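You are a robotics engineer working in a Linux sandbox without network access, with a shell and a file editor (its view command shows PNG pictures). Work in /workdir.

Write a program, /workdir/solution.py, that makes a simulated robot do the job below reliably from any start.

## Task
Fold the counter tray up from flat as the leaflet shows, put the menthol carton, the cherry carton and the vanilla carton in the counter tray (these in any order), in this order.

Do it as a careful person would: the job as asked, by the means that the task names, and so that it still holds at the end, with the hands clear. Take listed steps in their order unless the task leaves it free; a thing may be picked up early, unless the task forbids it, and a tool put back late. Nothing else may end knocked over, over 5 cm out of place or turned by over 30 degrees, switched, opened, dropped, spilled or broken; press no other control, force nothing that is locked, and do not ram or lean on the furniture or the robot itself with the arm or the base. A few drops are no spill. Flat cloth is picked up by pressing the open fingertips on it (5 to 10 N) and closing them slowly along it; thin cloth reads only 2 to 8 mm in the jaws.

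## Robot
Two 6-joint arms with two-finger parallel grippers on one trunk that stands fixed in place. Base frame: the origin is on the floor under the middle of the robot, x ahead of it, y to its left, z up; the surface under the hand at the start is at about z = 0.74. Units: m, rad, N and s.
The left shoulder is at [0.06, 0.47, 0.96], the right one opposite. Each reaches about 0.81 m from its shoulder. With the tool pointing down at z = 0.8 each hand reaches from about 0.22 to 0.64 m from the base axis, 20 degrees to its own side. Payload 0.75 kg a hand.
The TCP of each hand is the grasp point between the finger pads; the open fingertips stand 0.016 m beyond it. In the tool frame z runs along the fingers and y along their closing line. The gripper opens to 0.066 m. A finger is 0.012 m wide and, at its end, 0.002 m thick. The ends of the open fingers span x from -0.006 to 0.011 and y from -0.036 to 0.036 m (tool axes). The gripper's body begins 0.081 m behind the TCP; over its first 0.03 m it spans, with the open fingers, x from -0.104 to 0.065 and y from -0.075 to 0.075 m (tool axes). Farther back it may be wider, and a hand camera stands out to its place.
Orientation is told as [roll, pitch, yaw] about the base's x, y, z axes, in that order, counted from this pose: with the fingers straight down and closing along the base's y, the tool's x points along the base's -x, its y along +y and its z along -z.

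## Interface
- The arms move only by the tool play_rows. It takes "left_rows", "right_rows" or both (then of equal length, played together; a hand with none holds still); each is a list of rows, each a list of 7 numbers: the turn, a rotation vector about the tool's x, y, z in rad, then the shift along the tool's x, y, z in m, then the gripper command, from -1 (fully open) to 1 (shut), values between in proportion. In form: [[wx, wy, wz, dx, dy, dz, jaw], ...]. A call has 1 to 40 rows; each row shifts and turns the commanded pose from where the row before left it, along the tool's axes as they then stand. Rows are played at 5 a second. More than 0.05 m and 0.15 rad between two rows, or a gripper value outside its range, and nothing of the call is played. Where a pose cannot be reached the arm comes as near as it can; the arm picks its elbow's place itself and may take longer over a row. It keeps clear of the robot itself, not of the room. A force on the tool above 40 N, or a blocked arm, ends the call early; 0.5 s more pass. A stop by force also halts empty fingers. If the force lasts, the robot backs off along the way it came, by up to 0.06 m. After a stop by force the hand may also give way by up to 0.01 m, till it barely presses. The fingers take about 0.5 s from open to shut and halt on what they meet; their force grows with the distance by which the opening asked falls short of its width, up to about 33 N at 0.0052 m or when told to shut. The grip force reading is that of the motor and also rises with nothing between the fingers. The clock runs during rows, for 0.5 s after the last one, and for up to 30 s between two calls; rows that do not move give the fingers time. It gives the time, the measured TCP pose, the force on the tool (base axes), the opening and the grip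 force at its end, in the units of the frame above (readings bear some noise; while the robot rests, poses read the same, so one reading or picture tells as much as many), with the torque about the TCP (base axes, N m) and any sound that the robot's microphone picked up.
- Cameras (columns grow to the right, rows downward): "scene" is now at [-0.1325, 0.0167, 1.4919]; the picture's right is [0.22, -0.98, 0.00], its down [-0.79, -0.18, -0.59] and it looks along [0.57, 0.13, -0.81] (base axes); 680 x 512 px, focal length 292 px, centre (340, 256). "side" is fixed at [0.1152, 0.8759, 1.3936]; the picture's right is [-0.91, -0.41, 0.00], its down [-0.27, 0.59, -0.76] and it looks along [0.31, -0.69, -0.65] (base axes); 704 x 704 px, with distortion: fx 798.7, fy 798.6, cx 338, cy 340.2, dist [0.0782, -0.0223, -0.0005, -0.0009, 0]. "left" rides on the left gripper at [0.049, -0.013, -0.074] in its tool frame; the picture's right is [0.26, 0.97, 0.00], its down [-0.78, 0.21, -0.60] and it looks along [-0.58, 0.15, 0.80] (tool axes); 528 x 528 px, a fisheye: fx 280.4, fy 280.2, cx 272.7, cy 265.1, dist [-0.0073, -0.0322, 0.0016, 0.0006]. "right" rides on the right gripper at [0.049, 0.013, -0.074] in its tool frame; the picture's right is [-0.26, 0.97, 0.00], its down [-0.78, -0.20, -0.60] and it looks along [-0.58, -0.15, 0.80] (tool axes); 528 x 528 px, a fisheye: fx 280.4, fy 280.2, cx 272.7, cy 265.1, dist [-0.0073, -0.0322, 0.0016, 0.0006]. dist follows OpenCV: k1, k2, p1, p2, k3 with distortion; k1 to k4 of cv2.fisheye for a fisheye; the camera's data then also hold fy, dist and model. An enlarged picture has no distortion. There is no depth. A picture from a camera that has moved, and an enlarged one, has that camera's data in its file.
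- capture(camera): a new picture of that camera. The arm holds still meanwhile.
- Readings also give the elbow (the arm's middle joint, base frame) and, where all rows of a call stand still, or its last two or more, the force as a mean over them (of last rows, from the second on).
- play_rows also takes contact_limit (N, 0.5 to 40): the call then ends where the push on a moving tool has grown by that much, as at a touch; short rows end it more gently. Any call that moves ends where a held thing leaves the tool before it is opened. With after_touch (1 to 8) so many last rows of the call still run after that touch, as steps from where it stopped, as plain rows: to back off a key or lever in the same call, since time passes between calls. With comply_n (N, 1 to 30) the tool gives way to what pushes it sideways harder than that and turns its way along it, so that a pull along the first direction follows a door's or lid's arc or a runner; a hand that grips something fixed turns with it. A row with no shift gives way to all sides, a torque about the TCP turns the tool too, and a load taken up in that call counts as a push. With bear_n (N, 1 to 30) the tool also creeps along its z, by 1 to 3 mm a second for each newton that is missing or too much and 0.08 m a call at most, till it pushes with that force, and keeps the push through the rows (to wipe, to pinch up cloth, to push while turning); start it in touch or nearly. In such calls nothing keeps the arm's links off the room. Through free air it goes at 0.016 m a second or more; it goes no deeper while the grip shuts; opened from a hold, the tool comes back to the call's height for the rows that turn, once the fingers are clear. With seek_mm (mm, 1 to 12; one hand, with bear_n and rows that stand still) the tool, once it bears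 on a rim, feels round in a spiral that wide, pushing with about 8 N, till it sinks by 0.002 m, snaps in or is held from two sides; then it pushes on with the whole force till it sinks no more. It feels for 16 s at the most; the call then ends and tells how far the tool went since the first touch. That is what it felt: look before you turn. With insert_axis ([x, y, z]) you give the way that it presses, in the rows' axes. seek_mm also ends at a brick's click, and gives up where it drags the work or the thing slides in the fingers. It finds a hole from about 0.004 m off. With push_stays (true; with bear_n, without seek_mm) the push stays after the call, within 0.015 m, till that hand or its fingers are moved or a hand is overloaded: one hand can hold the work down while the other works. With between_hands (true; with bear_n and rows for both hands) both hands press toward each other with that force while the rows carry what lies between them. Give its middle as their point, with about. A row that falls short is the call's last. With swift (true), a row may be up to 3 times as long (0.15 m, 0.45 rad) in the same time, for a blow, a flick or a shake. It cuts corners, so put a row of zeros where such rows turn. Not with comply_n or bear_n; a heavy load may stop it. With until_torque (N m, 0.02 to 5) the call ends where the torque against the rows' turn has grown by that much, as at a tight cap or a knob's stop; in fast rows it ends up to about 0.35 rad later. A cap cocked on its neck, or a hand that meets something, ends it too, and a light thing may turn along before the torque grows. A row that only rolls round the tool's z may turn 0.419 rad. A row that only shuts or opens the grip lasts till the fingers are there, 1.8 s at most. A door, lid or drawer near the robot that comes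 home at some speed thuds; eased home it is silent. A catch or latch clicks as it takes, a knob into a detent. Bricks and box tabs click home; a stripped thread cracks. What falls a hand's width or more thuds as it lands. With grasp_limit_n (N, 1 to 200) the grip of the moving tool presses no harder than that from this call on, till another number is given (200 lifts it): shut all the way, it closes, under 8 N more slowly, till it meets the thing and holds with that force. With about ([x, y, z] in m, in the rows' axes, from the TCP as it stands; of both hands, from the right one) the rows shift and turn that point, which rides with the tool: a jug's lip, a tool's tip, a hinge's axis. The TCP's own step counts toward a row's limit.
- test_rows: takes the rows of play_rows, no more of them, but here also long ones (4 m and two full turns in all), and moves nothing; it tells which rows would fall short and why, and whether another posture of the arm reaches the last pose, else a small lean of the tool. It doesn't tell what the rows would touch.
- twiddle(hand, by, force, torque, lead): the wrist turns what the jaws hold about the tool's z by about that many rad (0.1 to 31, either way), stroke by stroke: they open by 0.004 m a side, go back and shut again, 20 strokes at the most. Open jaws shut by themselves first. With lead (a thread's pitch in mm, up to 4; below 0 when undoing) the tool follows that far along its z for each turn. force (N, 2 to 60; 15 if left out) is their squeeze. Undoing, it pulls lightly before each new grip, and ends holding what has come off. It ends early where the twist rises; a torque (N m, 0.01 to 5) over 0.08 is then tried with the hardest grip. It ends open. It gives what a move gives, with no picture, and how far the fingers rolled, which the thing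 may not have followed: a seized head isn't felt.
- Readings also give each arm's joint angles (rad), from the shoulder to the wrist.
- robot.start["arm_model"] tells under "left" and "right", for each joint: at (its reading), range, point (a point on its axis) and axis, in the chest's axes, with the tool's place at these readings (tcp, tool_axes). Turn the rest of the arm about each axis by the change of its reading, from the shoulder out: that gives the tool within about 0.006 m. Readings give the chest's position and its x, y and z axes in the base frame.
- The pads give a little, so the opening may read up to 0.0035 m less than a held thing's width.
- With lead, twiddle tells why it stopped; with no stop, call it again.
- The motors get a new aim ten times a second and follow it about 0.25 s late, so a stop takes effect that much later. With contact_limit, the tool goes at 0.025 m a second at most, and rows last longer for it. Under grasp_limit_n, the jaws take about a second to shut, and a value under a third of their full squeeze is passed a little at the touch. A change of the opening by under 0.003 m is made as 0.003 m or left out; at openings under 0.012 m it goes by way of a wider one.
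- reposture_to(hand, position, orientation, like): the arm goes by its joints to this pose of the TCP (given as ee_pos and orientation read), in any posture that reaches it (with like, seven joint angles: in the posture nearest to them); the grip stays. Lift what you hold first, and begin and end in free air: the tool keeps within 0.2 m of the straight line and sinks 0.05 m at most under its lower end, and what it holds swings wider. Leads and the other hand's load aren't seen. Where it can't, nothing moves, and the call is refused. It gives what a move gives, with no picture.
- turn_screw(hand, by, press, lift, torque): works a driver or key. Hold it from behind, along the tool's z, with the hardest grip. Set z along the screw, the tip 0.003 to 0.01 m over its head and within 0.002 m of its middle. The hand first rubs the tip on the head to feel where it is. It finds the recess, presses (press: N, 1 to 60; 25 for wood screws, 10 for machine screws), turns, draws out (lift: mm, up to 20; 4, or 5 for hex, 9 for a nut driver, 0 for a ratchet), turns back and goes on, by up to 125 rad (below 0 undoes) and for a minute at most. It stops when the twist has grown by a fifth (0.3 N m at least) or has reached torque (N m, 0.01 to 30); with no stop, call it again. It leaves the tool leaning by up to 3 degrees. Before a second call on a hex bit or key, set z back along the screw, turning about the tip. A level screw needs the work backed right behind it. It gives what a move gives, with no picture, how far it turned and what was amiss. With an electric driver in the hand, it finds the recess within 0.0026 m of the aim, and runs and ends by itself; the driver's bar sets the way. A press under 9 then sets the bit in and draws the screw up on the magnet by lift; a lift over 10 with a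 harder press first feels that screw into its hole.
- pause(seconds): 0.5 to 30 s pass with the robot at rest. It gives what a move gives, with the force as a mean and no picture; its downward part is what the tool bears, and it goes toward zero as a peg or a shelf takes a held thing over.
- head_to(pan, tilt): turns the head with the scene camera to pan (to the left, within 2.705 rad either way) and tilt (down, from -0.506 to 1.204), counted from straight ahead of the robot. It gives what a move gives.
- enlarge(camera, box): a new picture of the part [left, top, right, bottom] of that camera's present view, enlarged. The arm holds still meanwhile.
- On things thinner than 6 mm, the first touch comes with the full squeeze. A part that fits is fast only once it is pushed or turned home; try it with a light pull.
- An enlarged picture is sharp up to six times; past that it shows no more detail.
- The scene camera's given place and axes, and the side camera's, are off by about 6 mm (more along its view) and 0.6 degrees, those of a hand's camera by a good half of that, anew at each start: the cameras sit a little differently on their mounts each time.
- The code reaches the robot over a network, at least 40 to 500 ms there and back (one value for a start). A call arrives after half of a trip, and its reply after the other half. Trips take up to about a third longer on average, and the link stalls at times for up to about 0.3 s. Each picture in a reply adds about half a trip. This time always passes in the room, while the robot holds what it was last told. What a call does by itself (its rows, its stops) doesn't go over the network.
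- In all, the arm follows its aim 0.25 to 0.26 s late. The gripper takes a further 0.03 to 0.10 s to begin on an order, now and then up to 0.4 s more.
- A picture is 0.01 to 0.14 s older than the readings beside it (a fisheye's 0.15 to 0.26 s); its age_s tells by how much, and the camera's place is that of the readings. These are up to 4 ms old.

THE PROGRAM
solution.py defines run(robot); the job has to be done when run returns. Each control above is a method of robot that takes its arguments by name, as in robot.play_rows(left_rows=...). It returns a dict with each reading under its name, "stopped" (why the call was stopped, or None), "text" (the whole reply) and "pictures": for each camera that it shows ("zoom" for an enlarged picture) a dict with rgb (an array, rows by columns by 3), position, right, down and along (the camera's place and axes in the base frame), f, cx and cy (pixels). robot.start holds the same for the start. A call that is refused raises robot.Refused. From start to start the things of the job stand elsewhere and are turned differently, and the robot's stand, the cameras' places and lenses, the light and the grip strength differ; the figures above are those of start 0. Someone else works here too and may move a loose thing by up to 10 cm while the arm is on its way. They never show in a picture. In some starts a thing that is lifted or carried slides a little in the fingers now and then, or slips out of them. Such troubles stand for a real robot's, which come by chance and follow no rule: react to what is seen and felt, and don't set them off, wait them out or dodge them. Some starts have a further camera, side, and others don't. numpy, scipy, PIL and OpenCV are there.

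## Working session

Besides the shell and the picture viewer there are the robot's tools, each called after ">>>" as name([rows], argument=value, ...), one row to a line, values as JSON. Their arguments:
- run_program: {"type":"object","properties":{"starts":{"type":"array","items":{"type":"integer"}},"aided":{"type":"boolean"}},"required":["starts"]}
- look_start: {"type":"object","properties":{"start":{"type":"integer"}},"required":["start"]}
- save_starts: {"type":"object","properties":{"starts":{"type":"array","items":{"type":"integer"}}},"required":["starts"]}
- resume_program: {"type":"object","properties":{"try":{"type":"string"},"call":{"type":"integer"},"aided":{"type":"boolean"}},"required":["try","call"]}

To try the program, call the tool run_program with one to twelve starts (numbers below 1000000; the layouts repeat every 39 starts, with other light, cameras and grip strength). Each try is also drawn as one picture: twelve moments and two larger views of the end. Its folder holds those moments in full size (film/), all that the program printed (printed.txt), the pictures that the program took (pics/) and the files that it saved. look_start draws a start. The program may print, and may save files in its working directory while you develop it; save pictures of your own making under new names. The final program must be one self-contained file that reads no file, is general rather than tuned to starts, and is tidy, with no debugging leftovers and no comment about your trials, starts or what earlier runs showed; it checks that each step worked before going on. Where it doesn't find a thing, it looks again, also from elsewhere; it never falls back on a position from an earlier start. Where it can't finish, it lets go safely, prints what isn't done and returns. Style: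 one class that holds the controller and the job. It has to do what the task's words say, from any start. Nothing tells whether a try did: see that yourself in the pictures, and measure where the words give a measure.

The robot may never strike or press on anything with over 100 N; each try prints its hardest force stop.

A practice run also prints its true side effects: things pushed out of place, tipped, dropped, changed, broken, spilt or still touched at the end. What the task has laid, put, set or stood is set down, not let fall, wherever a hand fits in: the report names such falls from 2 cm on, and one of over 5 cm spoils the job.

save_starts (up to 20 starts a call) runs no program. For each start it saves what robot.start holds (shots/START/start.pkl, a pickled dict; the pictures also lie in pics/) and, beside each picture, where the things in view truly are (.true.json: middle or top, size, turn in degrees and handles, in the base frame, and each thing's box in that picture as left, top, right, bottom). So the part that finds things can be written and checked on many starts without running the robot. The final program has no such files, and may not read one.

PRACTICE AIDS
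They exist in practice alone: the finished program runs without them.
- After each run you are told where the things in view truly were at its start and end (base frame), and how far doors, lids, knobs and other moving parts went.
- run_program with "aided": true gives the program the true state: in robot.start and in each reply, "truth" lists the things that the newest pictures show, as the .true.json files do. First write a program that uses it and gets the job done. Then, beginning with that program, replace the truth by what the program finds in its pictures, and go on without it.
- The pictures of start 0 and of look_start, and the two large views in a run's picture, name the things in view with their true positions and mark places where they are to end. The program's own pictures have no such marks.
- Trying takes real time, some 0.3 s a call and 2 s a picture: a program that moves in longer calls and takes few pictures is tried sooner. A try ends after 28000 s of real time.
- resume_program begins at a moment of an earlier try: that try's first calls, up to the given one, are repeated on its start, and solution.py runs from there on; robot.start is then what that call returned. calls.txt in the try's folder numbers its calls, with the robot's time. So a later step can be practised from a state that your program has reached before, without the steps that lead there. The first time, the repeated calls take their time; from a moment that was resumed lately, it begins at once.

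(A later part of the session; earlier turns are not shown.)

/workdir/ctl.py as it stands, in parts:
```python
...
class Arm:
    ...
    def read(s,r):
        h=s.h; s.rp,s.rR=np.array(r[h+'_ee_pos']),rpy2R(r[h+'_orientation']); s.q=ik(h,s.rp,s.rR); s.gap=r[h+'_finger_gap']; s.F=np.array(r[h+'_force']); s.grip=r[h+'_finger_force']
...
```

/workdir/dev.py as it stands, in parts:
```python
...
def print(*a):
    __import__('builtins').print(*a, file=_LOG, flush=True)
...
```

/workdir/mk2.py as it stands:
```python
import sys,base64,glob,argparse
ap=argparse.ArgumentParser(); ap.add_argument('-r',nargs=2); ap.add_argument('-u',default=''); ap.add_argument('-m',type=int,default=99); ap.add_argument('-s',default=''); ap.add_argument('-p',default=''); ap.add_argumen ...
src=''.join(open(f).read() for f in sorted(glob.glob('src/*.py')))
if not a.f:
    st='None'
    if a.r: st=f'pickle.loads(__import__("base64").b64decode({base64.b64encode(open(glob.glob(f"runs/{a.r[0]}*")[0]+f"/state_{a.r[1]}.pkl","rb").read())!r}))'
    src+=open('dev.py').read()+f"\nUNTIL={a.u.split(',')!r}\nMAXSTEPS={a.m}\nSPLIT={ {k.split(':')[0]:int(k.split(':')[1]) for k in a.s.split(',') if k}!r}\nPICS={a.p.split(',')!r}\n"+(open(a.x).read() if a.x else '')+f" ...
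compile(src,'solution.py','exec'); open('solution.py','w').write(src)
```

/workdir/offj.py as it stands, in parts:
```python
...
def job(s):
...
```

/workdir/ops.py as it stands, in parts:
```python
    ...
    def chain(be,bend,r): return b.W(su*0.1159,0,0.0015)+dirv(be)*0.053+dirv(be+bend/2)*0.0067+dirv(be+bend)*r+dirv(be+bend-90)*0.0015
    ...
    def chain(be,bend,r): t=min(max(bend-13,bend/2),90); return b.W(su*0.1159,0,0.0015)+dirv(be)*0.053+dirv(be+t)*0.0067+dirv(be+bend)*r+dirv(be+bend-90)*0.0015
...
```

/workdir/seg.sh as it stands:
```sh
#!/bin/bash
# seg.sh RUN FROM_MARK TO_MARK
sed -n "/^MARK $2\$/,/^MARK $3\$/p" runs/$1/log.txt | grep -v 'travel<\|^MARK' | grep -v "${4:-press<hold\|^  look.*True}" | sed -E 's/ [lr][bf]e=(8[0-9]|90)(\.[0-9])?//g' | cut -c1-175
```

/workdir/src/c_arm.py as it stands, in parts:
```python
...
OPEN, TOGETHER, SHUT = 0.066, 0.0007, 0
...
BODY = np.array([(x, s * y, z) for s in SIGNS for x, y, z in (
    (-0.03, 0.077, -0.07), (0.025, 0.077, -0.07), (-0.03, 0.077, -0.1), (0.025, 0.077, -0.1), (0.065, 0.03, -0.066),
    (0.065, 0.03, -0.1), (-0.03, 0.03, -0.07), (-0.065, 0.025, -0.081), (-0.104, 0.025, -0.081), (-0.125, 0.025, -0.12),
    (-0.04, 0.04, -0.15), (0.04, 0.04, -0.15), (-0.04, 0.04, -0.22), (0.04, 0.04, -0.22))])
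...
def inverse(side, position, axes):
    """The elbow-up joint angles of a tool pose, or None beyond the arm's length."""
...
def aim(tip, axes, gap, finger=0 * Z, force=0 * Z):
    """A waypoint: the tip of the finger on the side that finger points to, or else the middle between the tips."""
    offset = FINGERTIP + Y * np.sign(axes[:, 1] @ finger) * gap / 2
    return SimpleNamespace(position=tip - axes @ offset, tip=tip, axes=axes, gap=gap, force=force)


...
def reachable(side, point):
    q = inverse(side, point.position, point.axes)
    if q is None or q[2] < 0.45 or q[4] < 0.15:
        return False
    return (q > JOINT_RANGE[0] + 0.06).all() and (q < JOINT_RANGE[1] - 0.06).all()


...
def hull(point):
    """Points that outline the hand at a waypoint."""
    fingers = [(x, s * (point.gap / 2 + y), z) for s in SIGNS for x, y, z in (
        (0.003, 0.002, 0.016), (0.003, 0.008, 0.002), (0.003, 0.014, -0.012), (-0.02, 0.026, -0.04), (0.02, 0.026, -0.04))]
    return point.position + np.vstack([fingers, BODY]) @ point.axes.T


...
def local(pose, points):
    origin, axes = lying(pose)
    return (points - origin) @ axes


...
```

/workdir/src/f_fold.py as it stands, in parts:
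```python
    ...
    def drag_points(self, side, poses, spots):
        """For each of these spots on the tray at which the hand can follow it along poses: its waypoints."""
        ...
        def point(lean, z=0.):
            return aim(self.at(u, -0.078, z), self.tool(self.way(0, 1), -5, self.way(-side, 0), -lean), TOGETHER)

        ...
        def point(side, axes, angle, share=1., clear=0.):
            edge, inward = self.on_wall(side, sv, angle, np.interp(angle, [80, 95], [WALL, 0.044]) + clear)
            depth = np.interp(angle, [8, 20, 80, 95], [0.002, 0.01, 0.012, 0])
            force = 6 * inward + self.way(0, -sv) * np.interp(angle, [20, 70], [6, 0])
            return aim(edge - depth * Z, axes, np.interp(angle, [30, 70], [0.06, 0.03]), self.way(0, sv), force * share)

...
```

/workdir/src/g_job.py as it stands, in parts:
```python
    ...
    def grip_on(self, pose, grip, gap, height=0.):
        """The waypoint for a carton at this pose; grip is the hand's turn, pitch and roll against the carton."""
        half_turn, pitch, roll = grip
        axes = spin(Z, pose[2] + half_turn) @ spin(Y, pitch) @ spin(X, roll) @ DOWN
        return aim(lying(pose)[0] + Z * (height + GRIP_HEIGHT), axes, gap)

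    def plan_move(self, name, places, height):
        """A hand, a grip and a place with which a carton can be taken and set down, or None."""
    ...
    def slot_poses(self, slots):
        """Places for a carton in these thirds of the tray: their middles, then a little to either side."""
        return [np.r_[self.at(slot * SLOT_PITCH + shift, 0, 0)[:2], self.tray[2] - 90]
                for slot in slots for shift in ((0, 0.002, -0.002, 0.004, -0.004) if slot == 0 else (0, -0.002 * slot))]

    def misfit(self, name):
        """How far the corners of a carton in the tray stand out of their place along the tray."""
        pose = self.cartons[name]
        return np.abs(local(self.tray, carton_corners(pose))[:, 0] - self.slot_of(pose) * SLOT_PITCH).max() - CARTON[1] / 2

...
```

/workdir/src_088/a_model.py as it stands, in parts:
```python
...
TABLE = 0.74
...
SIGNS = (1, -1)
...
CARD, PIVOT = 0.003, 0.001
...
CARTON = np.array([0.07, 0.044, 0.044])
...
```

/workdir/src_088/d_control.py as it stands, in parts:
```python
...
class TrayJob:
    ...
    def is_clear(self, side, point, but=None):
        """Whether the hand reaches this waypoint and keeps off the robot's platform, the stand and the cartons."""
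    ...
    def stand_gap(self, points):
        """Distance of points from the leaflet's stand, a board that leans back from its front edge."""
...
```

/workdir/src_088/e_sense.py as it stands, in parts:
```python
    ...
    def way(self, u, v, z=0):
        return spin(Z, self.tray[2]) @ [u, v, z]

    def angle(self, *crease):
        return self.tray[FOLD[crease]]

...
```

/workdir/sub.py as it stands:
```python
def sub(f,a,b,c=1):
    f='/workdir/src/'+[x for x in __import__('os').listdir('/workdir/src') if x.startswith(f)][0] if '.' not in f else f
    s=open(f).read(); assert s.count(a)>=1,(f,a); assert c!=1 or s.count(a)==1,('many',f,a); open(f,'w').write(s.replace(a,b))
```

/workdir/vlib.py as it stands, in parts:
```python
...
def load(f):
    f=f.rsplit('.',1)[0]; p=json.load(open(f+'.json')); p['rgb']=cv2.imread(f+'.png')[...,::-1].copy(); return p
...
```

```bash
cd /workdir && cut -c1-170 runs/098_start9/log.txt
```

```text
MARK 145
 LOOK 150 True (393.4,1.5,87.9) bw=65.7 fw=22.3 | true (384,2,88,t0) bw=23 fw=67
STEP 150 t=246 real=3 ('scoop_wall', -1)
  151 travel<hold_down r@[-32,-20,75] e[-0.8 -3.9 -3.9] F[-6,-6,2] g0 
  look 152 True (393.4,1.5,87.9)  | true (384,2,88,t0)
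  153 press<hold_down r@[-32,-20,15] e[-1.4 -1.2 -0.9] F[-5,-6,4] g0 
  154 press<hold_down r@[-32,-20,6] e[-0.4 -0.5  0.7] F[-4,-6,5] g0 (385,3,88,t0) bw=23 fw=66
  155 press<hold_down r@[-32,-20,6] e[ 0.1 -0.2 -0.4] F[6,6,17] g0 (385,3,88,t0) bw=23 fw=66
  156 press<hold_down r@[-32,-20,6] e[ 0.1 -0.3 -0.5] F[9,6,22] g0 (385,3,88,t0) bw=23 fw=66
  look 157 True (393.8,1.9,87.9)  | true (385,3,88,t0)
  158 travel<work_wall l@[58,-121,80] e[-1.5  3.6 -2. ] F[-7,5,2] g60 
  159 go<work_wall l@[28,-121,10] e[-1.2  0.1 -3. ] F[-10,8,3] g60 
  160 scoop_wall<attempt l@[28,-113,7] e[-1.1 -0.1 -1.1] F[12,-9,-5] g60 r@[-33,-19,6] e[-0.4 -0.7 -0.3] F[2,1,19] g0 (384,2,88,t0) bw=23 fw=66
  161 scoop_wall<attempt l@[28,-113,7] e[-6.  -3.4  0.3] F[11,-9,-5] g60 r@[-33,-19,6] e[-0.4 -0.5 -0.3] F[-7,-2,19] g0 (384,2,88,t0) bw=23 fw=66
  162 scoop_wall<attempt l@[28,-113,7] e[-7.3 -3.3  2.3] F[6,-1,-3] g60 r@[-33,-19,6] e[-0.4 -0.6 -0.3] F[-7,0,18] g0 (384,2,88,t0) bw=25 fw=66
  163 scoop_wall<attempt l@[28,-111,10] e[-6.3 -5.7  2.4] F[14,-8,-5] g60 r@[-33,-19,6] e[-0.3 -0.6 -0.3] F[-8,-1,18] g0 (384,2,88,t0) bw=28 fw=66
  164 scoop_wall<attempt l@[28,-109,15] e[-5.9 -6.6  1. ] F[14,-8,-7] g60 r@[-33,-19,6] e[-0.3 -0.6 -0.3] F[-8,0,18] g0 (384,2,88,t0) bw=32 fw=66
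  165 scoop_wall<attempt l@[28,-107,19] e[-7.  -6.5  1.9] F[14,-9,-7] g57 r@[-33,-19,6] e[-0.3 -0.6 -0.3] F[-8,0,19] g0 (384,2,88,t0) bw=39 fw=66
  166 scoop_wall<attempt l@[28,-104,24] e[-7.7 -6.5  1.7] F[15,-9,-6] g52 r@[-33,-19,6] e[-0.3 -0.7 -0.3] F[-8,0,20] g0 (384,2,88,t0) bw=45 fw=66
  167 scoop_wall<attempt l@[28,-100,27] e[-7.9 -6.3  1.4] F[15,-11,-7] g48 r@[-33,-19,6] e[-0.4 -0.7 -0.3] F[-7,-1,20] g0 (384,2,88,t0) bw=50 fw=66
  168 scoop_wall<attempt l@[28,-96,31] e[-8.2 -6.1  0.8] F[15,-11,-6] g44 r@[-33,-19,6] e[-0.4 -0.7 -0.3] F[-7,-2,20] g0 (384,2,88,t0) bw=55 fw=66
  169 scoop_wall<attempt l@[28,-92,34] e[-7.1 -6.2 -0.1] F[15,-10,-8] g40 r@[-33,-19,6] e[-0.3 -0.6 -0.3] F[-7,0,21] g0 (384,2,88,t0) bw=60 fw=66
  170 scoop_wall<attempt l@[28,-87,36] e[-6.7 -5.6 -0.4] F[16,-13,-7] g36 r@[-33,-19,6] e[-0.3 -0.6 -0.3] F[-7,-1,21] g0 (384,2,88,t0) bw=65 fw=66
  171 scoop_wall<attempt l@[28,-82,38] e[-7.  -5.4 -0.3] F[14,-10,-6] g31 r@[-33,-19,6] e[-0.3 -0.6 -0.3] F[-7,-2,20] g0 (384,2,88,t0) bw=71 fw=66
  172 scoop_wall<attempt l@[28,-77,40] e[-6.6 -5.1 -0.4] F[15,-11,-7] g31 r@[-33,-19,6] e[-0.3 -0.6 -0.3] F[-6,-1,20] g0 (384,2,88,t0) bw=76 fw=66
  173 scoop_wall<attempt l@[28,-72,41] e[-5.4 -4.8 -0.9] F[15,-12,-5] g31 r@[-33,-19,6] e[-0.3 -0.6 -0.3] F[-7,-2,20] g0 (384,2,88,t0) bw=81 fw=66
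  174 scoop_wall<attempt l@[28,-67,43] e[-5.7 -3.8 -1.9] F[14,-11,-6] g31 r@[-33,-19,6] e[-0.3 -0.6 -0.3] F[-7,0,20] g0 (384,2,88,t0) bw=88 fw=66
  175 scoop_wall<attempt l@[28,-62,45] e[-4.5 -3.4 -2.8] F[15,-11,-6] g31 r@[-33,-19,6] e[-0.3 -0.6 -0.3] F[-7,-1,21] g0 (384,2,88,t0) bw=92 fw=66
  176 scoop_wall<attempt l@[28,-58,45] e[-3.8 -2.6 -3. ] F[14,-10,-6] g31 r@[-33,-19,6] e[-0.3 -0.5 -0.3] F[-7,-2,20] g0 (384,2,88,t0) bw=97 fw=66
  177 scoop_wall<attempt l@[28,-53,45] e[-3.8 -2.6 -2.6] F[14,-10,-6] g31 r@[-33,-19,6] e[-0.3 -0.5 -0.3] F[-7,-1,21] g0 (384,2,88,t0) bw=104 fw=66
  178 scoop_wall<attempt l@[28,-60,48] e[3.4 1.4 0.8] F[-7,7,2] g31 r@[-33,-19,6] e[-0.4 -0.7 -0.3] F[7,4,22] g0 (383,2,88,t0) bw=85 fw=66
  179 scoop_wall<attempt l@[28,-69,46] e[3.1 1.6 1.9] F[-8,8,3] g30 r@[-33,-19,6] e[-0.4 -0.8 -0.3] F[7,3,24] g0 (383,2,88,t0) bw=76 fw=66
  180 scoop_wall<attempt l@[28,-79,43] e[2.2 1.5 1.5] F[-9,7,2] g30 r@[-33,-19,6] e[-0.4 -0.8 -0.3] F[6,5,23] g0 (383,2,88,t0) bw=66 fw=66
  181 scoop_wall<attempt l@[28,-88,40] e[1.1 1.5 0.6] F[-9,9,2] g34 r@[-33,-19,6] e[-0.4 -0.8 -0.3] F[6,5,23] g0 (383,2,88,t0) bw=57 fw=66
  182 scoop_wall<attempt l@[28,-96,35] e[-0.2  0.6 -0.8] F[-9,8,1] g42 r@[-33,-19,6] e[-0.5 -0.8 -0.3] F[4,4,24] g0 (383,2,88,t0) bw=52 fw=66
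  183 scoop_wall<attempt l@[28,-103,29] e[ 0.7  0.9 -0.2] F[-11,8,3] g49 r@[-33,-19,6] e[-0.5 -0.8 -0.3] F[4,3,22] g0 (383,2,88,t0) bw=52 fw=66
  184 lift<scoop_wall l@[28,-103,111] e[1.2 1.8 0.8] F[-1,1,-6] g49 r@[-33,-19,88] e[-2.3 -2.7 -4.6] F[0,0,-5] g0 (383,2,88,t0) bw=52 fw=66
MARK 184
  185 travel<park l@[457,50,220] e[-0.8  0.2 -1.1] F[7,-1,0] g66 r@[-463,17,220] e[-1.7 -1.8 -2.9] F[0,0,-5] g66 
 LOOK 189 True (391.7,0.7,88.3) bw=65.5 fw=54.1 | true (383,2,88,t0) bw=52 fw=66
STEP 189 t=299 real=29 ('crease_wall', -1)
```

```bash
cd /workdir && python3 mk2.py -r 095_start9 145 -m 1; sed -n 158,166p runs/095_start9/calls.txt | cut -c1-250; ls runs/095_start9 | grep -v 'pkl' 
```

```text
158 264.1 s play_rows
159 266.0 s play_rows
160 268.0 s play_rows
161 268.9 s reposture_to
162 269.8 s reposture_to
163 271.8 s play_rows
164 273.9 s play_rows
165 279.4 s play_rows
166 280.2 s reposture_to
calls.txt
film
film.png
log.txt
pics
printed.txt
solution.py
```

>>> resume_program(try="095_start9", call=145, aided=true)

```text
start 9: the program ran to its end; ended at 282 s after 24 calls; force stops 1, the hardest at 40 N; side effects: none; picture: runs/099_start9/film.png
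truly, at the start (base frame, m): counter tray middle [0.369, -0.022, 0.741], turned -112.0 degrees; menthol carton middle [0.416, 0.26, 0.762], turned -6.0 degrees; counter tray inside top [0.373, -0.023, 0.743], turned -112.0 degrees; cherry carton middle [0.524, -0.283, 0.762], turned -21.0 degrees; vanilla carton middle [0.312, -0.308, 0.762], turned -29.0 degrees; counter tray right back ear middle [0.398, -0.183, 0.741], turned to 0.0 degrees (shut 90.0, open 0.0); counter tray right wall top middle [0.306, -0.182, 0.741], turned to 0.0 degrees (shut 90.0, open 0.0); counter tray right outer wall middle [0.316, -0.154, 0.741], turned to 0.0 degrees (shut 90.0, open 0.0); counter tray right inner wall middle [0.295, -0.209, 0.741], turned to 0.0 degrees (shut 90.0, open 0.0); counter tray front wall middle [0.287, 0.011, 0.741], turned to 0.0 degrees (shut 90.0, open 0.0); counter tray right front ear middle [0.237, -0.12, 0.741], turned to 0.0 degrees (shut 90.0, open 0.0); counter tray left front ear middle [0.339, 0.14, 0.741], turned to 0.0 degrees (shut 90.0, open 0.0); counter tray back wall middle [0.451, -0.054, 0.741], turned to 0.0 degrees (shut 90.0, open 0.0); counter tray left outer wall middle [0.421, 0.111, 0.741], turned to 0.0 degrees (shut 90.0, open 0.0); counter tray left wall top middle [0.432, 0.139, 0.741], turned to 0.0 degrees (shut 90.0, open 0.0); counter tray left inner wall middle [0.443, 0.166, 0.741], turned to 0.0 degrees (shut 90.0, open 0.0)
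truly, at the end (base frame, m): counter tray middle [0.373, 0.002, 0.741], turned -89.0 degrees; menthol carton middle [0.404, 0.362, 0.762], turned -180.0 degrees; counter tray inside top [0.377, 0.002, 0.743], turned -89.0 degrees; cherry carton middle [0.524, -0.283, 0.762], turned -21.0 degrees; vanilla carton middle [0.312, -0.308, 0.762], turned -29.0 degrees; counter tray left inner wall middle [0.371, 0.204, 0.742], turned to -0.0 degrees (shut 90.0, open 0.0); counter tray right inner wall middle [0.376, -0.2, 0.742], turned to -0.0 degrees (shut 90.0, open 0.0); counter tray left wall top middle [0.371, 0.174, 0.742], turned to 0.3 degrees (shut 90.0, open 0.0); counter tray right wall top middle [0.376, -0.17, 0.742], turned to 0.4 degrees (shut 90.0, open 0.0); counter tray left front ear middle [0.3, 0.141, 0.765], turned to -0.2 degrees (shut 90.0, open 0.0); counter tray right front ear middle [0.303, -0.139, 0.765], turned to -0.2 degrees (shut 90.0, open 0.0); counter tray left outer wall middle [0.371, 0.144, 0.742], turned to 0.1 degrees (shut 90.0, open 0.0); counter tray right outer wall middle [0.375, -0.14, 0.742], turned to 0.4 degrees (shut 90.0, open 0.0); counter tray left back ear middle [0.456, 0.143, 0.752], turned to 0.2 degrees (shut 90.0, open 0.0); counter tray right back ear middle [0.46, -0.136, 0.751], turned to 0.1 degrees (shut 90.0, open 0.0)
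truly, parts that move: counter tray right back ear turns from 90 (shut) to 0 (open) degrees: 0 at the start, 0 to 0.1 on the way, 0.1 at the end; counter tray right wall top turns from 90 (shut) to 0 (open) degrees: 0 at the start, 0 to 0.5 on the way, 0.4 at the end; counter tray right outer wall turns from 90 (shut) to 0 (open) degrees: 0 at the start, 0 to 0.5 on the way, 0.4 at the end; counter tray right inner wall turns from 90 (shut) to 0 (open) degrees: 0 at the start, 0 to 0 on the way, -0 at the end; counter tray front wall turns from 90 (shut) to 0 (open) degrees: 0 at the start, 0 to 66.6 on the way, 66 at the end; counter tray right front ear turns from 90 (shut) to 0 (open) degrees: 0 at the start, -0.2 to 0 on the way, -0.2 at the end; counter tray left front ear turns from 90 (shut) to 0 (open) degrees: 0 at the start, -0.2 to 0 on the way, -0.2 at the end; counter tray back wall turns from 90 (shut) to 0 (open) degrees: 0 at the start, 0 to 35.2 on the way, 23.1 at the end
```

```bash
cd /workdir && cp -r src src_099 && python3 - <<'E'
from sub import sub
sub('f_', "return aim(edge - depth * Z, axes, np.interp(angle, [30, 70], [0.06, 0.03]), self.way(0, sv), force * share)", "return aim(edge - depth * Z, axes, 0.06, self.way(0, sv), force * share)")
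E
python3 mk2.py -r 095_start9 145 -m 1
```

```text
(no output)
```

>>> resume_program(try="095_start9", call=145, aided=true)

```text
start 9: the program ran to its end; ended at 282 s after 21 calls; force stops 0; side effects: none; picture: runs/100_start9/film.png
truly, at the start (base frame, m): counter tray middle [0.369, -0.022, 0.741], turned -112.0 degrees; menthol carton middle [0.416, 0.26, 0.762], turned -6.0 degrees; counter tray inside top [0.373, -0.023, 0.743], turned -112.0 degrees; cherry carton middle [0.524, -0.283, 0.762], turned -21.0 degrees; vanilla carton middle [0.312, -0.308, 0.762], turned -29.0 degrees; counter tray right back ear middle [0.398, -0.183, 0.741], turned to 0.0 degrees (shut 90.0, open 0.0); counter tray right wall top middle [0.306, -0.182, 0.741], turned to 0.0 degrees (shut 90.0, open 0.0); counter tray right outer wall middle [0.316, -0.154, 0.741], turned to 0.0 degrees (shut 90.0, open 0.0); counter tray right inner wall middle [0.295, -0.209, 0.741], turned to 0.0 degrees (shut 90.0, open 0.0); counter tray front wall middle [0.287, 0.011, 0.741], turned to 0.0 degrees (shut 90.0, open 0.0); counter tray right front ear middle [0.237, -0.12, 0.741], turned to 0.0 degrees (shut 90.0, open 0.0); counter tray left front ear middle [0.339, 0.14, 0.741], turned to 0.0 degrees (shut 90.0, open 0.0); counter tray back wall middle [0.451, -0.054, 0.741], turned to 0.0 degrees (shut 90.0, open 0.0); counter tray left outer wall middle [0.421, 0.111, 0.741], turned to 0.0 degrees (shut 90.0, open 0.0); counter tray left wall top middle [0.432, 0.139, 0.741], turned to 0.0 degrees (shut 90.0, open 0.0); counter tray left inner wall middle [0.443, 0.166, 0.741], turned to 0.0 degrees (shut 90.0, open 0.0)
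truly, at the end (base frame, m): counter tray middle [0.384, 0.002, 0.741], turned -92.0 degrees; menthol carton middle [0.404, 0.362, 0.762], turned -180.0 degrees; counter tray inside top [0.388, 0.001, 0.743], turned -92.0 degrees; cherry carton middle [0.524, -0.283, 0.762], turned -21.0 degrees; vanilla carton middle [0.312, -0.308, 0.762], turned -29.0 degrees; counter tray right inner wall middle [0.375, -0.2, 0.742], turned to -0.0 degrees (shut 90.0, open 0.0); counter tray left inner wall middle [0.392, 0.203, 0.742], turned to -0.0 degrees (shut 90.0, open 0.0); counter tray left wall top middle [0.391, 0.174, 0.742], turned to 0.3 degrees (shut 90.0, open 0.0); counter tray right wall top middle [0.377, -0.171, 0.742], turned to 0.5 degrees (shut 90.0, open 0.0); counter tray left front ear middle [0.318, 0.144, 0.765], turned to -0.2 degrees (shut 90.0, open 0.0); counter tray right front ear middle [0.306, -0.135, 0.765], turned to -0.2 degrees (shut 90.0, open 0.0); counter tray left outer wall middle [0.39, 0.144, 0.742], turned to 0.2 degrees (shut 90.0, open 0.0); counter tray right outer wall middle [0.378, -0.141, 0.742], turned to 0.4 degrees (shut 90.0, open 0.0); counter tray right back ear middle [0.456, -0.141, 0.76], turned to 0.1 degrees (shut 90.0, open 0.0); counter tray left back ear middle [0.468, 0.138, 0.76], turned to 0.2 degrees (shut 90.0, open 0.0)
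truly, parts that move: counter tray right back ear turns from 90 (shut) to 0 (open) degrees: 0 at the start, 0 to 0.1 on the way, 0.1 at the end; counter tray right wall top turns from 90 (shut) to 0 (open) degrees: 0 at the start, 0 to 0.5 on the way, 0.5 at the end; counter tray right outer wall turns from 90 (shut) to 0 (open) degrees: 0 at the start, 0 to 0.4 on the way, 0.4 at the end; counter tray right inner wall turns from 90 (shut) to 0 (open) degrees: 0 at the start, 0 to 0 on the way, -0 at the end; counter tray front wall turns from 90 (shut) to 0 (open) degrees: 0 at the start, 0 to 66.6 on the way, 66.4 at the end; counter tray right front ear turns from 90 (shut) to 0 (open) degrees: 0 at the start, -0.2 to 0 on the way, -0.2 at the end; counter tray left front ear turns from 90 (shut) to 0 (open) degrees: 0 at the start, -0.2 to 0 on the way, -0.2 at the end; counter tray back wall turns from 90 (shut) to 0 (open) degrees: 0 at the start, 0 to 48.5 on the way, 48.4 at the end
```

```bash
cd /workdir; cat offj.py; cat vlib.py; ./seg.sh 095_start65 620 745 xxxx| cut -c1-200 | grep -v 'go<\|lift<' | head -90
```

```text
# offline TrayJob on the true layout of a saved start
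import glob,json,pickle,sys,time
exec(''.join(open(f).read() for f in sorted(glob.glob('/workdir/src/*.py'))))
np.set_printoptions(precision=1,suppress=True,linewidth=200)
def job(s):
    st=pickle.load(open(f'/workdir/shots/{s}/start.pkl','rb'))
    j=TrayJob(SimpleNamespace(start=st)); p=st['pictures']['scene']; cam=camera_of(p)
    j.table=map_table(read_colours(p,cam),cam)
    T={}
    for f in glob.glob(f'/workdir/shots/{s}/pics/*.true.json'):
        d=json.load(open(f)); d=d if isinstance(d,list) else d['things']
        T.update({t['name']:t for t in d})
    t=T['counter tray']; j.tray=np.r_[t['centre'][:2],t['yaw']%180,np.zeros(len(FOLD))]
    j.cartons={n:np.r_[np.add(T[n+' carton']['centre'][:2],[0.007,0]),T[n+' carton']['yaw']] for n in CARTON_COLOURS if n+' carton' in T}
    j.bench=j.choose_bench(); return j
exec(open('/workdir/src/a_model.py').read()); exec(open('/workdir/src/b_vision.py').read()); exec(open('/workdir/src/c_arm.py').read())
import pickle,json,glob,time,sys
np.set_printoptions(precision=1,suppress=True,linewidth=200)
def load(f):
    f=f.rsplit('.',1)[0]; p=json.load(open(f+'.json')); p['rgb']=cv2.imread(f+'.png')[...,::-1].copy(); return p
def overlay(v,cam,st):
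    im=v['rgb'][...,::-1].copy(); im[~v['clear']]=im[~v['clear']]//2+np.array([60,0,60],'u1')
    P,T=edge_points(st); d,_=cast(cam[0],P,st,PANELS)
    for q in project(v,cam,P[d>0.997]): cv2.circle(im,tuple(np.round(q*4).astype(int).tolist()),2,(0,0,255),-1,cv2.LINE_AA,2)
    return im
PARTS=[c for c in CREASES if c[0] in('wall','ear','outer')]
NAMES='bw fw rbe rfe lbe lfe row rwt riw low lwt liw'.split()
def look(f):
    d=pickle.load(open(f,'rb')); p=dict(d['meta']); p['rgb']=cv2.imdecode(d['jpg'],1); d['view']=read_colours(p,d['cam'])
    T=d['truth'] or {}; d['true']={''.join(w[0] for w in n.split()[2:]):T[n]['now'] for n in T if 'now' in T[n]}
    return d
def show(s): return f"({s[0]*1e3:.1f},{s[1]*1e3:.1f},{s[2]:.1f}) "+' '.join(f'{n}={a:.1f}' for n,a in zip(NAMES,s[3:]) if abs(a)>2.5)
```

```bash
cd /workdir && grep -n 'MARK' runs/095_start65/log.txt | tail -22 | tr '\n' ' '; ./seg.sh 095_start65 $(grep 'MARK' runs/095_start65/log.txt | awk '$2>=570{print $2; exit}') 999 xxxx| cut -c1-200 | grep -v 'go<\|lift<' | sed -E 's/ (bw|fw|row|rwt|riw|low|lwt|liw)=[0-9.]+//g' | head -70
```

```text
328:MARK 393 348:MARK 415 364:MARK 434 374:MARK 445 391:MARK 465 401:MARK 478 419:MARK 498 436:MARK 518 446:MARK 530 463:MARK 549 481:MARK 570 490:MARK 582 503:MARK 600 517:MARK 618 531:MARK 634 536:MARK 642 548:MARK 658 560:MARK 674 574:MARK 692 587:MARK 708 602:MARK 726 614:MARK 742  LOOK 575 True (392.2,54.5,78.8) | true (384,47,79,t0) rwt
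STEP 575 t=1072 real=675 ('seat_end', -1)
  look 577 True (392.0,53.3,78.8)  | true (384,47,79,t0)
  578 press<seat_end r@[-110,0,67] e[ 0.8 -1.5 -0.8] F[1,3,3] g20 
  579 press<seat_end r@[-110,0,58] e[ 1.2 -1.3  0.3] F[-1,-2,6] g20 (385,48,79,t0)
  580 press<seat_end r@[-111,-1,58] e[ 0.4  0.5 -0.4] F[4,4,14] g20 (385,48,79,t0)
  581 press<seat_end r@[-111,-1,58] e[ 0.3  0.1 -0.9] F[-1,0,21] g20 (385,48,79,t0)
 LOOK 587 True (391.9,53.0,78.8) rbe=79.8 | true (384,47,78,t0) r
STEP 587 t=1095 real=684 ('put_in', 'menthol')
  593 move_carton<put_in l@[362,56,25] e[ 0.1 -0.  -0.7] F[4,-2,7] g43 (384,47,78,t0)
  594 move_carton<put_in l@[64,0,100] e[-0.1  1.8 -0.3] F[-6,6,0] g43 
  look 595 True (391.7,54.3,78.8)  | true (384,47,78,t0)
 LOOK 605 True (392.0,54.1,78.8) | true (385,47,78,t0) rwt
  cartons m(407,121,165) c(486,-285,77) v(369,-298,1) unseen [] stand [ 49.  -12.8  59.4  27.2] bench [390.  60.  78.]
STEP 605 t=1122 real=695 ('put_in', 'cherry')
  611 move_carton<put_in r@[-315,-157,25] e[-0.5 -1.  -1.6] F[3,1,9] g43 (385,47,78,t0)
  612 move_carton<put_in r@[-64,0,100] e[ 0.3 -1.4 -0.7] F[-10,-14,-2] g43 
  look 613 True (391.9,54.1,78.7)  | true (385,47,78,t0)
 LOOK 623 True (392.2,54.1,78.8) | true (385,47,78,t0) rwt
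  cartons m(407,121,165) c(388,-7,169) v(368,-298,1) unseen [] stand [ 49.  -12.8  59.4  27.2] bench [390.  60.  78.]
STEP 623 t=1150 real=707 ('put_in', 'vanilla')
  629 move_carton<put_aside r@[-351,-46,25] e[-1.   0.1 -0.3] F[0,-1,4] g43 (385,47,78,t0)
  630 move_carton<put_aside r@[-352,-47,43] e[-1.2 -0.4 -2. ] F[-2,-1,-6] g43 
 LOOK 639 True (392.2,54.1,78.8) | true (385,47,78,t0) rwt
  cartons m(407,121,165) c(388,-7,169) v(371,-299,2) unseen [] stand [ 49.  -12.8  59.4  27.2] bench [390.  60.  78.]
STEP 639 t=1167 real=714 ('put_in', 'vanilla')
put_in: the vanilla carton is not where it was
 LOOK 647 True (392.2,54.1,78.8) | true (385,47,78,t0) rwt
  cartons m(408,120,167) c(388,-7,169) v(404,-366,2) unseen [] stand [ 49.  -12.8  59.4  27.2] bench [390.  60.  78.]
STEP 647 t=1183 real=720 ('put_in', 'vanilla')
  653 move_carton<put_aside r@[-411,-93,25] e[-0.7 -1.2 -1.9] F[1,-1,4] g43 (385,47,78,t0)
  654 move_carton<put_aside r@[-403,-98,43] e[-1.2  1.2 -1.9] F[-8,-3,0] g43 
 LOOK 663 True (392.2,54.1,78.8) | true (385,47,78,t0) rwt
  cartons m(407,121,165) c(388,-7,169) v(408,-358,2) unseen [] stand [ 49.  -12.8  59.4  27.2] bench [390.  60.  78.]
STEP 663 t=1211 real=731 ('put_in', 'vanilla')
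  669 move_carton<put_aside r@[-403,-97,25] e[-0.3 -1.5 -0.8] F[0,1,6] g43 (385,47,78,t0)
  670 move_carton<put_aside r@[-403,-98,43] e[-1.1 -0.8 -0.9] F[-2,-2,-6] g43 
 LOOK 679 True (392.2,54.1,78.8) | true (385,47,78,t0) rwt
  cartons m(407,121,165) c(387,-8,169) v(406,-359,1) unseen [] stand [ 49.  -12.8  59.4  27.2] bench [390.  60.  78.]
STEP 679 t=1229 real=738 ('put_in', 'vanilla')
  685 move_carton<put_in l@[63,4,28] e[ 0.   0.6 -1.7] F[-1,0,6] g43 (385,47,78,t0)
  686 move_carton<put_in l@[64,0,100] e[-0.1  0.2 -1.4] F[-7,7,0] g43 
  look 687 True (392.0,53.8,78.9)  | true (385,47,78,t0)
 LOOK 697 True (392.2,53.9,78.8) | true (385,47,78,t0) rwt
  cartons m(405,124,155) c(387,-8,169) v(406,-359,1) unseen [] stand [ 49.  -12.8  59.4  27.2] bench [390.  60.  78.]
STEP 697 t=1261 real=751 ('put_in', 'vanilla')
  703 move_carton<put_aside r@[-404,-95,25] e[-2.6 -0.2 -1. ] F[0,-1,6] g43 (385,47,78,t0)
  704 move_carton<put_aside r@[-403,-98,43] e[-0.6 -1.2 -1.2] F[-8,-1,1] g43 
 LOOK 713 True (392.2,53.9,78.8) | true (385,47,78,t0) rwt
  cartons m(405,121,165) c(387,-8,169) v(406,-358,1) unseen [] stand [ 49.  -12.8  59.4  27.2] bench [390.  60.  78.]
STEP 713 t=1289 real=760 ('put_in', 'vanilla')
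  719 move_carton<put_in l@[62,8,28] e[-1.   0.4 -1.6] F[-4,6,2] g43 (385,46,78,t0)
  720 move_carton<put_in l@[64,0,100] e[ 1.2  0.6 -1.9] F[-1,1,1] g43 
  look 721 True (392.0,53.4,78.8)  | true (385,46,78,t0)
 LOOK 731 True (392.5,54.1,78.9) | true (385,47,79,t0) rwt
  cartons m(408,121,168) c(387,-8,169) v(406,-358,1) unseen [] stand [ 49.  -12.8  59.4  27.2] bench [390.  60.  78.]
STEP 731 t=1320 real=775 ('put_in', 'vanilla')
  737 move_carton<put_aside r@[-404,-93,25] e[ 0.6 -1.  -1. ] F[4,1,10] g43 (385,47,79,t0)
  738 move_carton<put_aside r@[-403,-97,43] e[-1.2 -0.1 -1.5] F[-6,-2,1] g43 
 LOOK 747 True (392.5,54.1,78.9) | true (385,47,79,t0) rwt
  cartons m(407,122,167) c(388,-7,169) v(411,-358,0) unseen [] stand [ 49.  -12.8  59.4  27.2] bench [390.  60.  78.]
STEP 747 t=1349 real=786 ('put_in', 'vanilla')
Not done: putting in the vanilla carton
```

```bash
cd /workdir && cat > t8.py <<'E'
exec(open('offj.py').read())
j=job(26)
d=pickle.load(open('runs/095_start65/state_618.pkl','rb'))
j.tray=d['tray']; j.cartons=d['cartons']; j.done=d['done']; j.bench=d['bench']
j.table.stand=np.array([[.49,-.128,TABLE],[.594,.272,TABLE]])
print(j.tray[:3]*[1e3,1e3,1], {k:v*[1e3,1e3,1] for k,v in j.cartons.items()})
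def why(side,point,but):
    points = hull(point)
    if not reachable(side, point):
        q=inverse(side,point.position,point.axes); return 'R' if q is None else 'J'
    if ((points[:, 0] < 0.185) & (points[:, 2] < 0.89)).any(): return 'P'
    if points[-len(BODY):, 2].min() < TABLE + 0.06: return 'T'
    if j.stand_gap(points).min() < 0.012: return 'S'
    if any((np.abs(local(pose, points)) < CARTON * [0.5, 0.5, 1] + 0.004).all(1).any() for name, pose in j.cartons.items() if name != but): return 'C'
    return '.'
for side in SIGNS:
  for half in (0,180):
    for pitch in (0,12,-12,24,-24,36,-36):
        o=[]
        for at in j.slot_poses([0]):
            o.append(''.join(why(side,j.grip_on(at,(half,pitch,0),0.052,CARD+up),'vanilla') for up in (0,.045,.09)))
        tk=''.join(why(side,j.grip_on(j.cartons['vanilla'],(half,pitch,0),OPEN,up),'vanilla') for up in (0,.045,.09))
        print(side,half,pitch,o,'take',tk)
E
python3 t8.py
```

```text
[391.9  54.1  78.7] {'menthol': array([407.3, 120.5, -15. ]), 'cherry': array([379.3,  -8.7, -11.3]), 'vanilla': array([ 368.7, -297.5,  180.9])}
1 0 0 ['...', '...', '...', '...', 'C..'] take RRR
1 0 12 ['...', '...', '...', '...', 'C..'] take RRR
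1 0 -12 ['...', '...', '...', '...', 'C..'] take RRR
1 0 24 ['JRR', 'JJR', 'JRR', 'JJR', 'RRR'] take RRR
1 0 -24 ['...', '...', '...', '...', 'C..'] take RRR
1 0 36 ['RRR', 'RRR', 'RRR', 'RRR', 'RRR'] take RRR
1 0 -36 ['T..', 'T..', 'T..', 'T..', 'T..'] take RRR
1 180 0 ['...', '...', '...', '...', 'C..'] take RRR
1 180 12 ['...', '...', '...', '...', 'C..'] take RRR
1 180 -12 ['...', '...', '...', '...', 'C..'] take RRR
1 180 24 ['...', '...', '...', '...', 'C..'] take RRR
1 180 -24 ['JJR', 'J.R', 'JJR', 'J.J', 'JJR'] take RRR
1 180 36 ['T..', 'T..', 'T..', 'T..', 'T..'] take RRR
1 180 -36 ['RRR', 'RRR', 'RRR', 'RRR', 'RRR'] take RRR
-1 0 0 ['RRR', 'RRR', 'RRR', 'RRR', 'RRR'] take ...
-1 0 12 ['RRR', 'RRR', 'RRR', 'RRR', 'RRR'] take ...
-1 0 -12 ['RRR', 'RRR', 'JRR', 'RRR', 'JRR'] take ...
-1 0 24 ['RRR', 'RRR', 'RRR', 'RRR', 'RRR'] take ...
-1 0 -24 ['J.J', 'J.J', '...', 'JJR', 'C..'] take ...
-1 0 36 ['RRR', 'RRR', 'RRR', 'RRR', 'RRR'] take PPP
-1 0 -36 ['T..', 'J..', 'T..', 'J..', 'T..'] take T..
-1 180 0 ['RRR', 'RRR', 'RRR', 'RRR', 'RRR'] take ...
-1 180 12 ['JRR', 'RRR', 'JRR', 'RRR', 'JJR'] take ...
-1 180 -12 ['RRR', 'RRR', 'RRR', 'RRR', 'RRR'] take ...
-1 180 24 ['J.J', 'J.J', '...', 'J.J', 'C..'] take ...
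-1 180 -24 ['RRR', 'RRR', 'RRR', 'RRR', 'RRR'] take ...
-1 180 36 ['T..', 'J..', 'T..', 'J..', 'T..'] take T..
-1 180 -36 ['RRR', 'RRR', 'RRR', 'RRR', 'RRR'] take T..
```

```bash
cd /workdir && python3 - <<'E'
from sub import sub
sub('f_', """        flat = max(self.angle('wall', sv) for sv in SIGNS) < 30
        spots = [(0.142, 0), (0.142, -0.04), (0.085, 0), (0.085, -0.04), (0.085, 0.04), (0.03, -0.04)] if flat else [(0.06, 0)]
""", """        spots = [(0.142, 0), (0.142, -0.04), (0.085, 0), (0.085, -0.04), (0.085, 0.04), (0.03, -0.04)]
        if max(self.angle('wall', sv) for sv in SIGNS) > 30:
            spots = [(0.142, 0)] * all(self.angle('outer', su) < 15 for su in SIGNS) + [(0.075, 0), (0.06, 0)]
""")
sub('d_', "def is_clear(self, side, point, but=None):", "def is_clear(self, side, point, *but):")
sub('d_', "for name, pose in self.cartons.items() if name != but)", "for name, pose in self.cartons.items() if name not in but)")
sub('g_', '''    def plan_move(self, name, places, height):
        """A hand, a grip and a place with which a carton can be taken and set down, or None."""''', '''    def plan_move(self, name, places, height, *gone):
        """A hand, a grip and a place with which a carton can be taken and set down, or None; some may be gone by then."""''')
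sub('g_', "self.grip_on(at, grip, gap, height + up), name) for up", "self.grip_on(at, grip, gap, height + up), name, *gone) for up")
sub('g_', """        moves, attempt = [(name, free)], self.tries[self.put_in, name]
        if attempt > 2 and attempt % 2:
            moves += [(key, [slot]) for slot, key in taken.items() if self.misfit(key) > 0.005]
            moves += [(key, free) for slot, key in taken.items() if slot == 0]
        for key, slots in moves:
""", """        attempt = self.tries[self.put_in, name]
        making_room = ((key, free) for slot, key in taken.items() if self.plan_move(name, self.slot_poses([slot]), CARD, key))
        squaring = ((key, [slot]) for slot, key in taken.items() if attempt in (3, 5) and self.misfit(key) > 0.005)
        for key, slots in itertools.chain([(name, free)], making_room, squaring):
""")
E
cat > t9.py <<'E'
exec(open('offj.py').read())
j=job(7)
d=pickle.load(open('runs/095_start7/state_178.pkl','rb'))
j.cartons=d['cartons']; j.done=d['done']; j.bench=d['bench']
for pose in ((.371,-.005,78.7),(.391,0,78.8),(.36,.03,105),(.45,-.05,70)):
  j.tray=d['tray'].copy(); j.tray[:3]=pose
  poses=np.linspace(j.tray[:3],j.bench,5)
  spots=[(0.142,0),(0.075,0),(0.06,0)]
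  left, right = (j.drag_points(side, poses, [(side * u, v) for u, v in spots]) for side in SIGNS)
  pairs = sorted(itertools.product(left, right), key=lambda pair: pair[1][0][0] - pair[0][0][0])
  print(pose,len(left),len(right),[(a,b) for a,b in pairs if min(map(apart, left[a], right[b])) > 0.045][:1], {(a[0],b[0]) for a,b in pairs if min(map(apart, left[a], right[b])) > 0.045})
E
python3 t9.py; python3 mk2.py -r 095_start65 618
```

```text
(0.371, -0.005, 78.7) 9 9 [(((0.142, 0), 10, -90), ((-0.142, 0), 10, -90))] {((0.142, 0), (-0.06, 0)), ((0.142, 0), (-0.075, 0)), ((0.06, 0), (-0.142, 0)), ((0.075, 0), (-0.142, 0)), ((0.075, 0), (-0.075, 0)), ((0.142, 0), (-0.142, 0))}
(0.391, 0, 78.8) 9 9 [(((0.142, 0), 10, -90), ((-0.142, 0), 10, -90))] {((0.142, 0), (-0.06, 0)), ((0.142, 0), (-0.075, 0)), ((0.06, 0), (-0.142, 0)), ((0.075, 0), (-0.142, 0)), ((0.075, 0), (-0.075, 0)), ((0.142, 0), (-0.142, 0))}
(0.36, 0.03, 105) 9 9 [(((0.142, 0), 10, -90), ((-0.142, 0), 10, -90))] {((0.142, 0), (-0.06, 0)), ((0.142, 0), (-0.075, 0)), ((0.06, 0), (-0.142, 0)), ((0.075, 0), (-0.142, 0)), ((0.075, 0), (-0.075, 0)), ((0.142, 0), (-0.142, 0))}
(0.45, -0.05, 70) 9 9 [(((0.142, 0), 10, -90), ((-0.142, 0), 10, -90))] {((0.142, 0), (-0.06, 0)), ((0.142, 0), (-0.075, 0)), ((0.06, 0), (-0.142, 0)), ((0.075, 0), (-0.142, 0)), ((0.142, 0), (-0.142, 0))}
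```

>>> resume_program(try="095_start65", call=618, aided=true)

```text
start 65: the program ran to its end; ended at 1241 s after 55 calls; force stops 0; side effects: none; picture: runs/101_start65/film.png
truly, at the start (base frame, m): counter tray middle [0.307, 0.025, 0.741], turned 91.0 degrees; menthol carton middle [0.42, 0.388, 0.762], turned 135.0 degrees; counter tray inside top [0.303, 0.025, 0.743], turned 91.0 degrees; cherry carton middle [0.474, -0.293, 0.762], turned 78.0 degrees; vanilla carton middle [0.354, -0.288, 0.762], turned -134.0 degrees; counter tray right front ear middle [0.392, 0.165, 0.741], turned to 0.0 degrees (shut 90.0, open 0.0); counter tray right outer wall middle [0.306, 0.168, 0.741], turned to 0.0 degrees (shut 90.0, open 0.0); counter tray right wall top middle [0.305, 0.197, 0.741], turned to 0.0 degrees (shut 90.0, open 0.0); counter tray right inner wall middle [0.305, 0.227, 0.741], turned to 0.0 degrees (shut 90.0, open 0.0); counter tray front wall middle [0.395, 0.026, 0.741], turned to 0.0 degrees (shut 90.0, open 0.0); counter tray leaflet middle [0.621, 0.04, 0.873], turned -105.0 degrees; counter tray right back ear middle [0.219, 0.164, 0.741], turned to 0.0 degrees (shut 90.0, open 0.0); counter tray left outer wall middle [0.308, -0.117, 0.741], turned to 0.0 degrees (shut 90.0, open 0.0); counter tray left wall top middle [0.308, -0.147, 0.741], turned to 0.0 degrees (shut 90.0, open 0.0); counter tray left inner wall middle [0.309, -0.177, 0.741], turned to 0.0 degrees (shut 90.0, open 0.0); counter tray left front ear middle [0.395, -0.114, 0.741], turned to 0.0 degrees (shut 90.0, open 0.0)
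truly, at the end (base frame, m): counter tray middle [0.385, 0.047, 0.741], turned 78.0 degrees; menthol carton middle [0.398, 0.111, 0.765], turned -12.0 degrees; counter tray inside top [0.381, 0.047, 0.743], turned 78.0 degrees; cherry carton middle [0.385, 0.049, 0.765], turned 169.0 degrees; vanilla carton middle [0.372, -0.014, 0.765], turned -12.0 degrees; counter tray right wall top middle [0.407, 0.157, 0.795], turned to 88.4 degrees (shut 90.0, open 0.0); counter tray right back ear middle [0.373, 0.164, 0.767], turned to 89.5 degrees (shut 90.0, open 0.0); counter tray right outer wall middle [0.408, 0.16, 0.768], turned to 89.5 degrees (shut 90.0, open 0.0); counter tray right inner wall middle [0.406, 0.153, 0.769], turned to 90.8 degrees (shut 90.0, open 0.0); counter tray right front ear middle [0.441, 0.15, 0.767], turned to 89.5 degrees (shut 90.0, open 0.0); counter tray left wall top middle [0.362, -0.064, 0.795], turned to 89.9 degrees (shut 90.0, open 0.0); counter tray back wall middle [0.324, 0.059, 0.768], turned to 89.4 degrees (shut 90.0, open 0.0); counter tray left front ear middle [0.396, -0.071, 0.767], turned to 89.5 degrees (shut 90.0, open 0.0); counter tray left outer wall middle [0.362, -0.067, 0.768], turned to 89.5 degrees (shut 90.0, open 0.0)
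truly, parts that move: counter tray right front ear turns from 90 (shut) to 0 (open) degrees: 0 at the start, -45.5 to 172 on the way, 89.5 at the end; counter tray right outer wall turns from 90 (shut) to 0 (open) degrees: 0 at the start, -4.8 to 90.4 on the way, 89.5 at the end; counter tray right wall top turns from 90 (shut) to 0 (open) degrees: 0 at the start, -0.5 to 99.2 on the way, 88.4 at the end; counter tray right inner wall turns from 90 (shut) to 0 (open) degrees: 0 at the start, -0.2 to 111.8 on the way, 90.8 at the end; counter tray front wall turns from 90 (shut) to 0 (open) degrees: 0 at the start, 0 to 151.8 on the way, 89.4 at the end; counter tray right back ear turns from 90 (shut) to 0 (open) degrees: 0 at the start, -48.3 to 161.5 on the way, 89.5 at the end; counter tray left outer wall turns from 90 (shut) to 0 (open) degrees: 0 at the start, -2.9 to 90.4 on the way, 89.5 at the end; counter tray left wall top turns from 90 (shut) to 0 (open) degrees: 0 at the start, -0.2 to 99.5 on the way, 89.9 at the end
```

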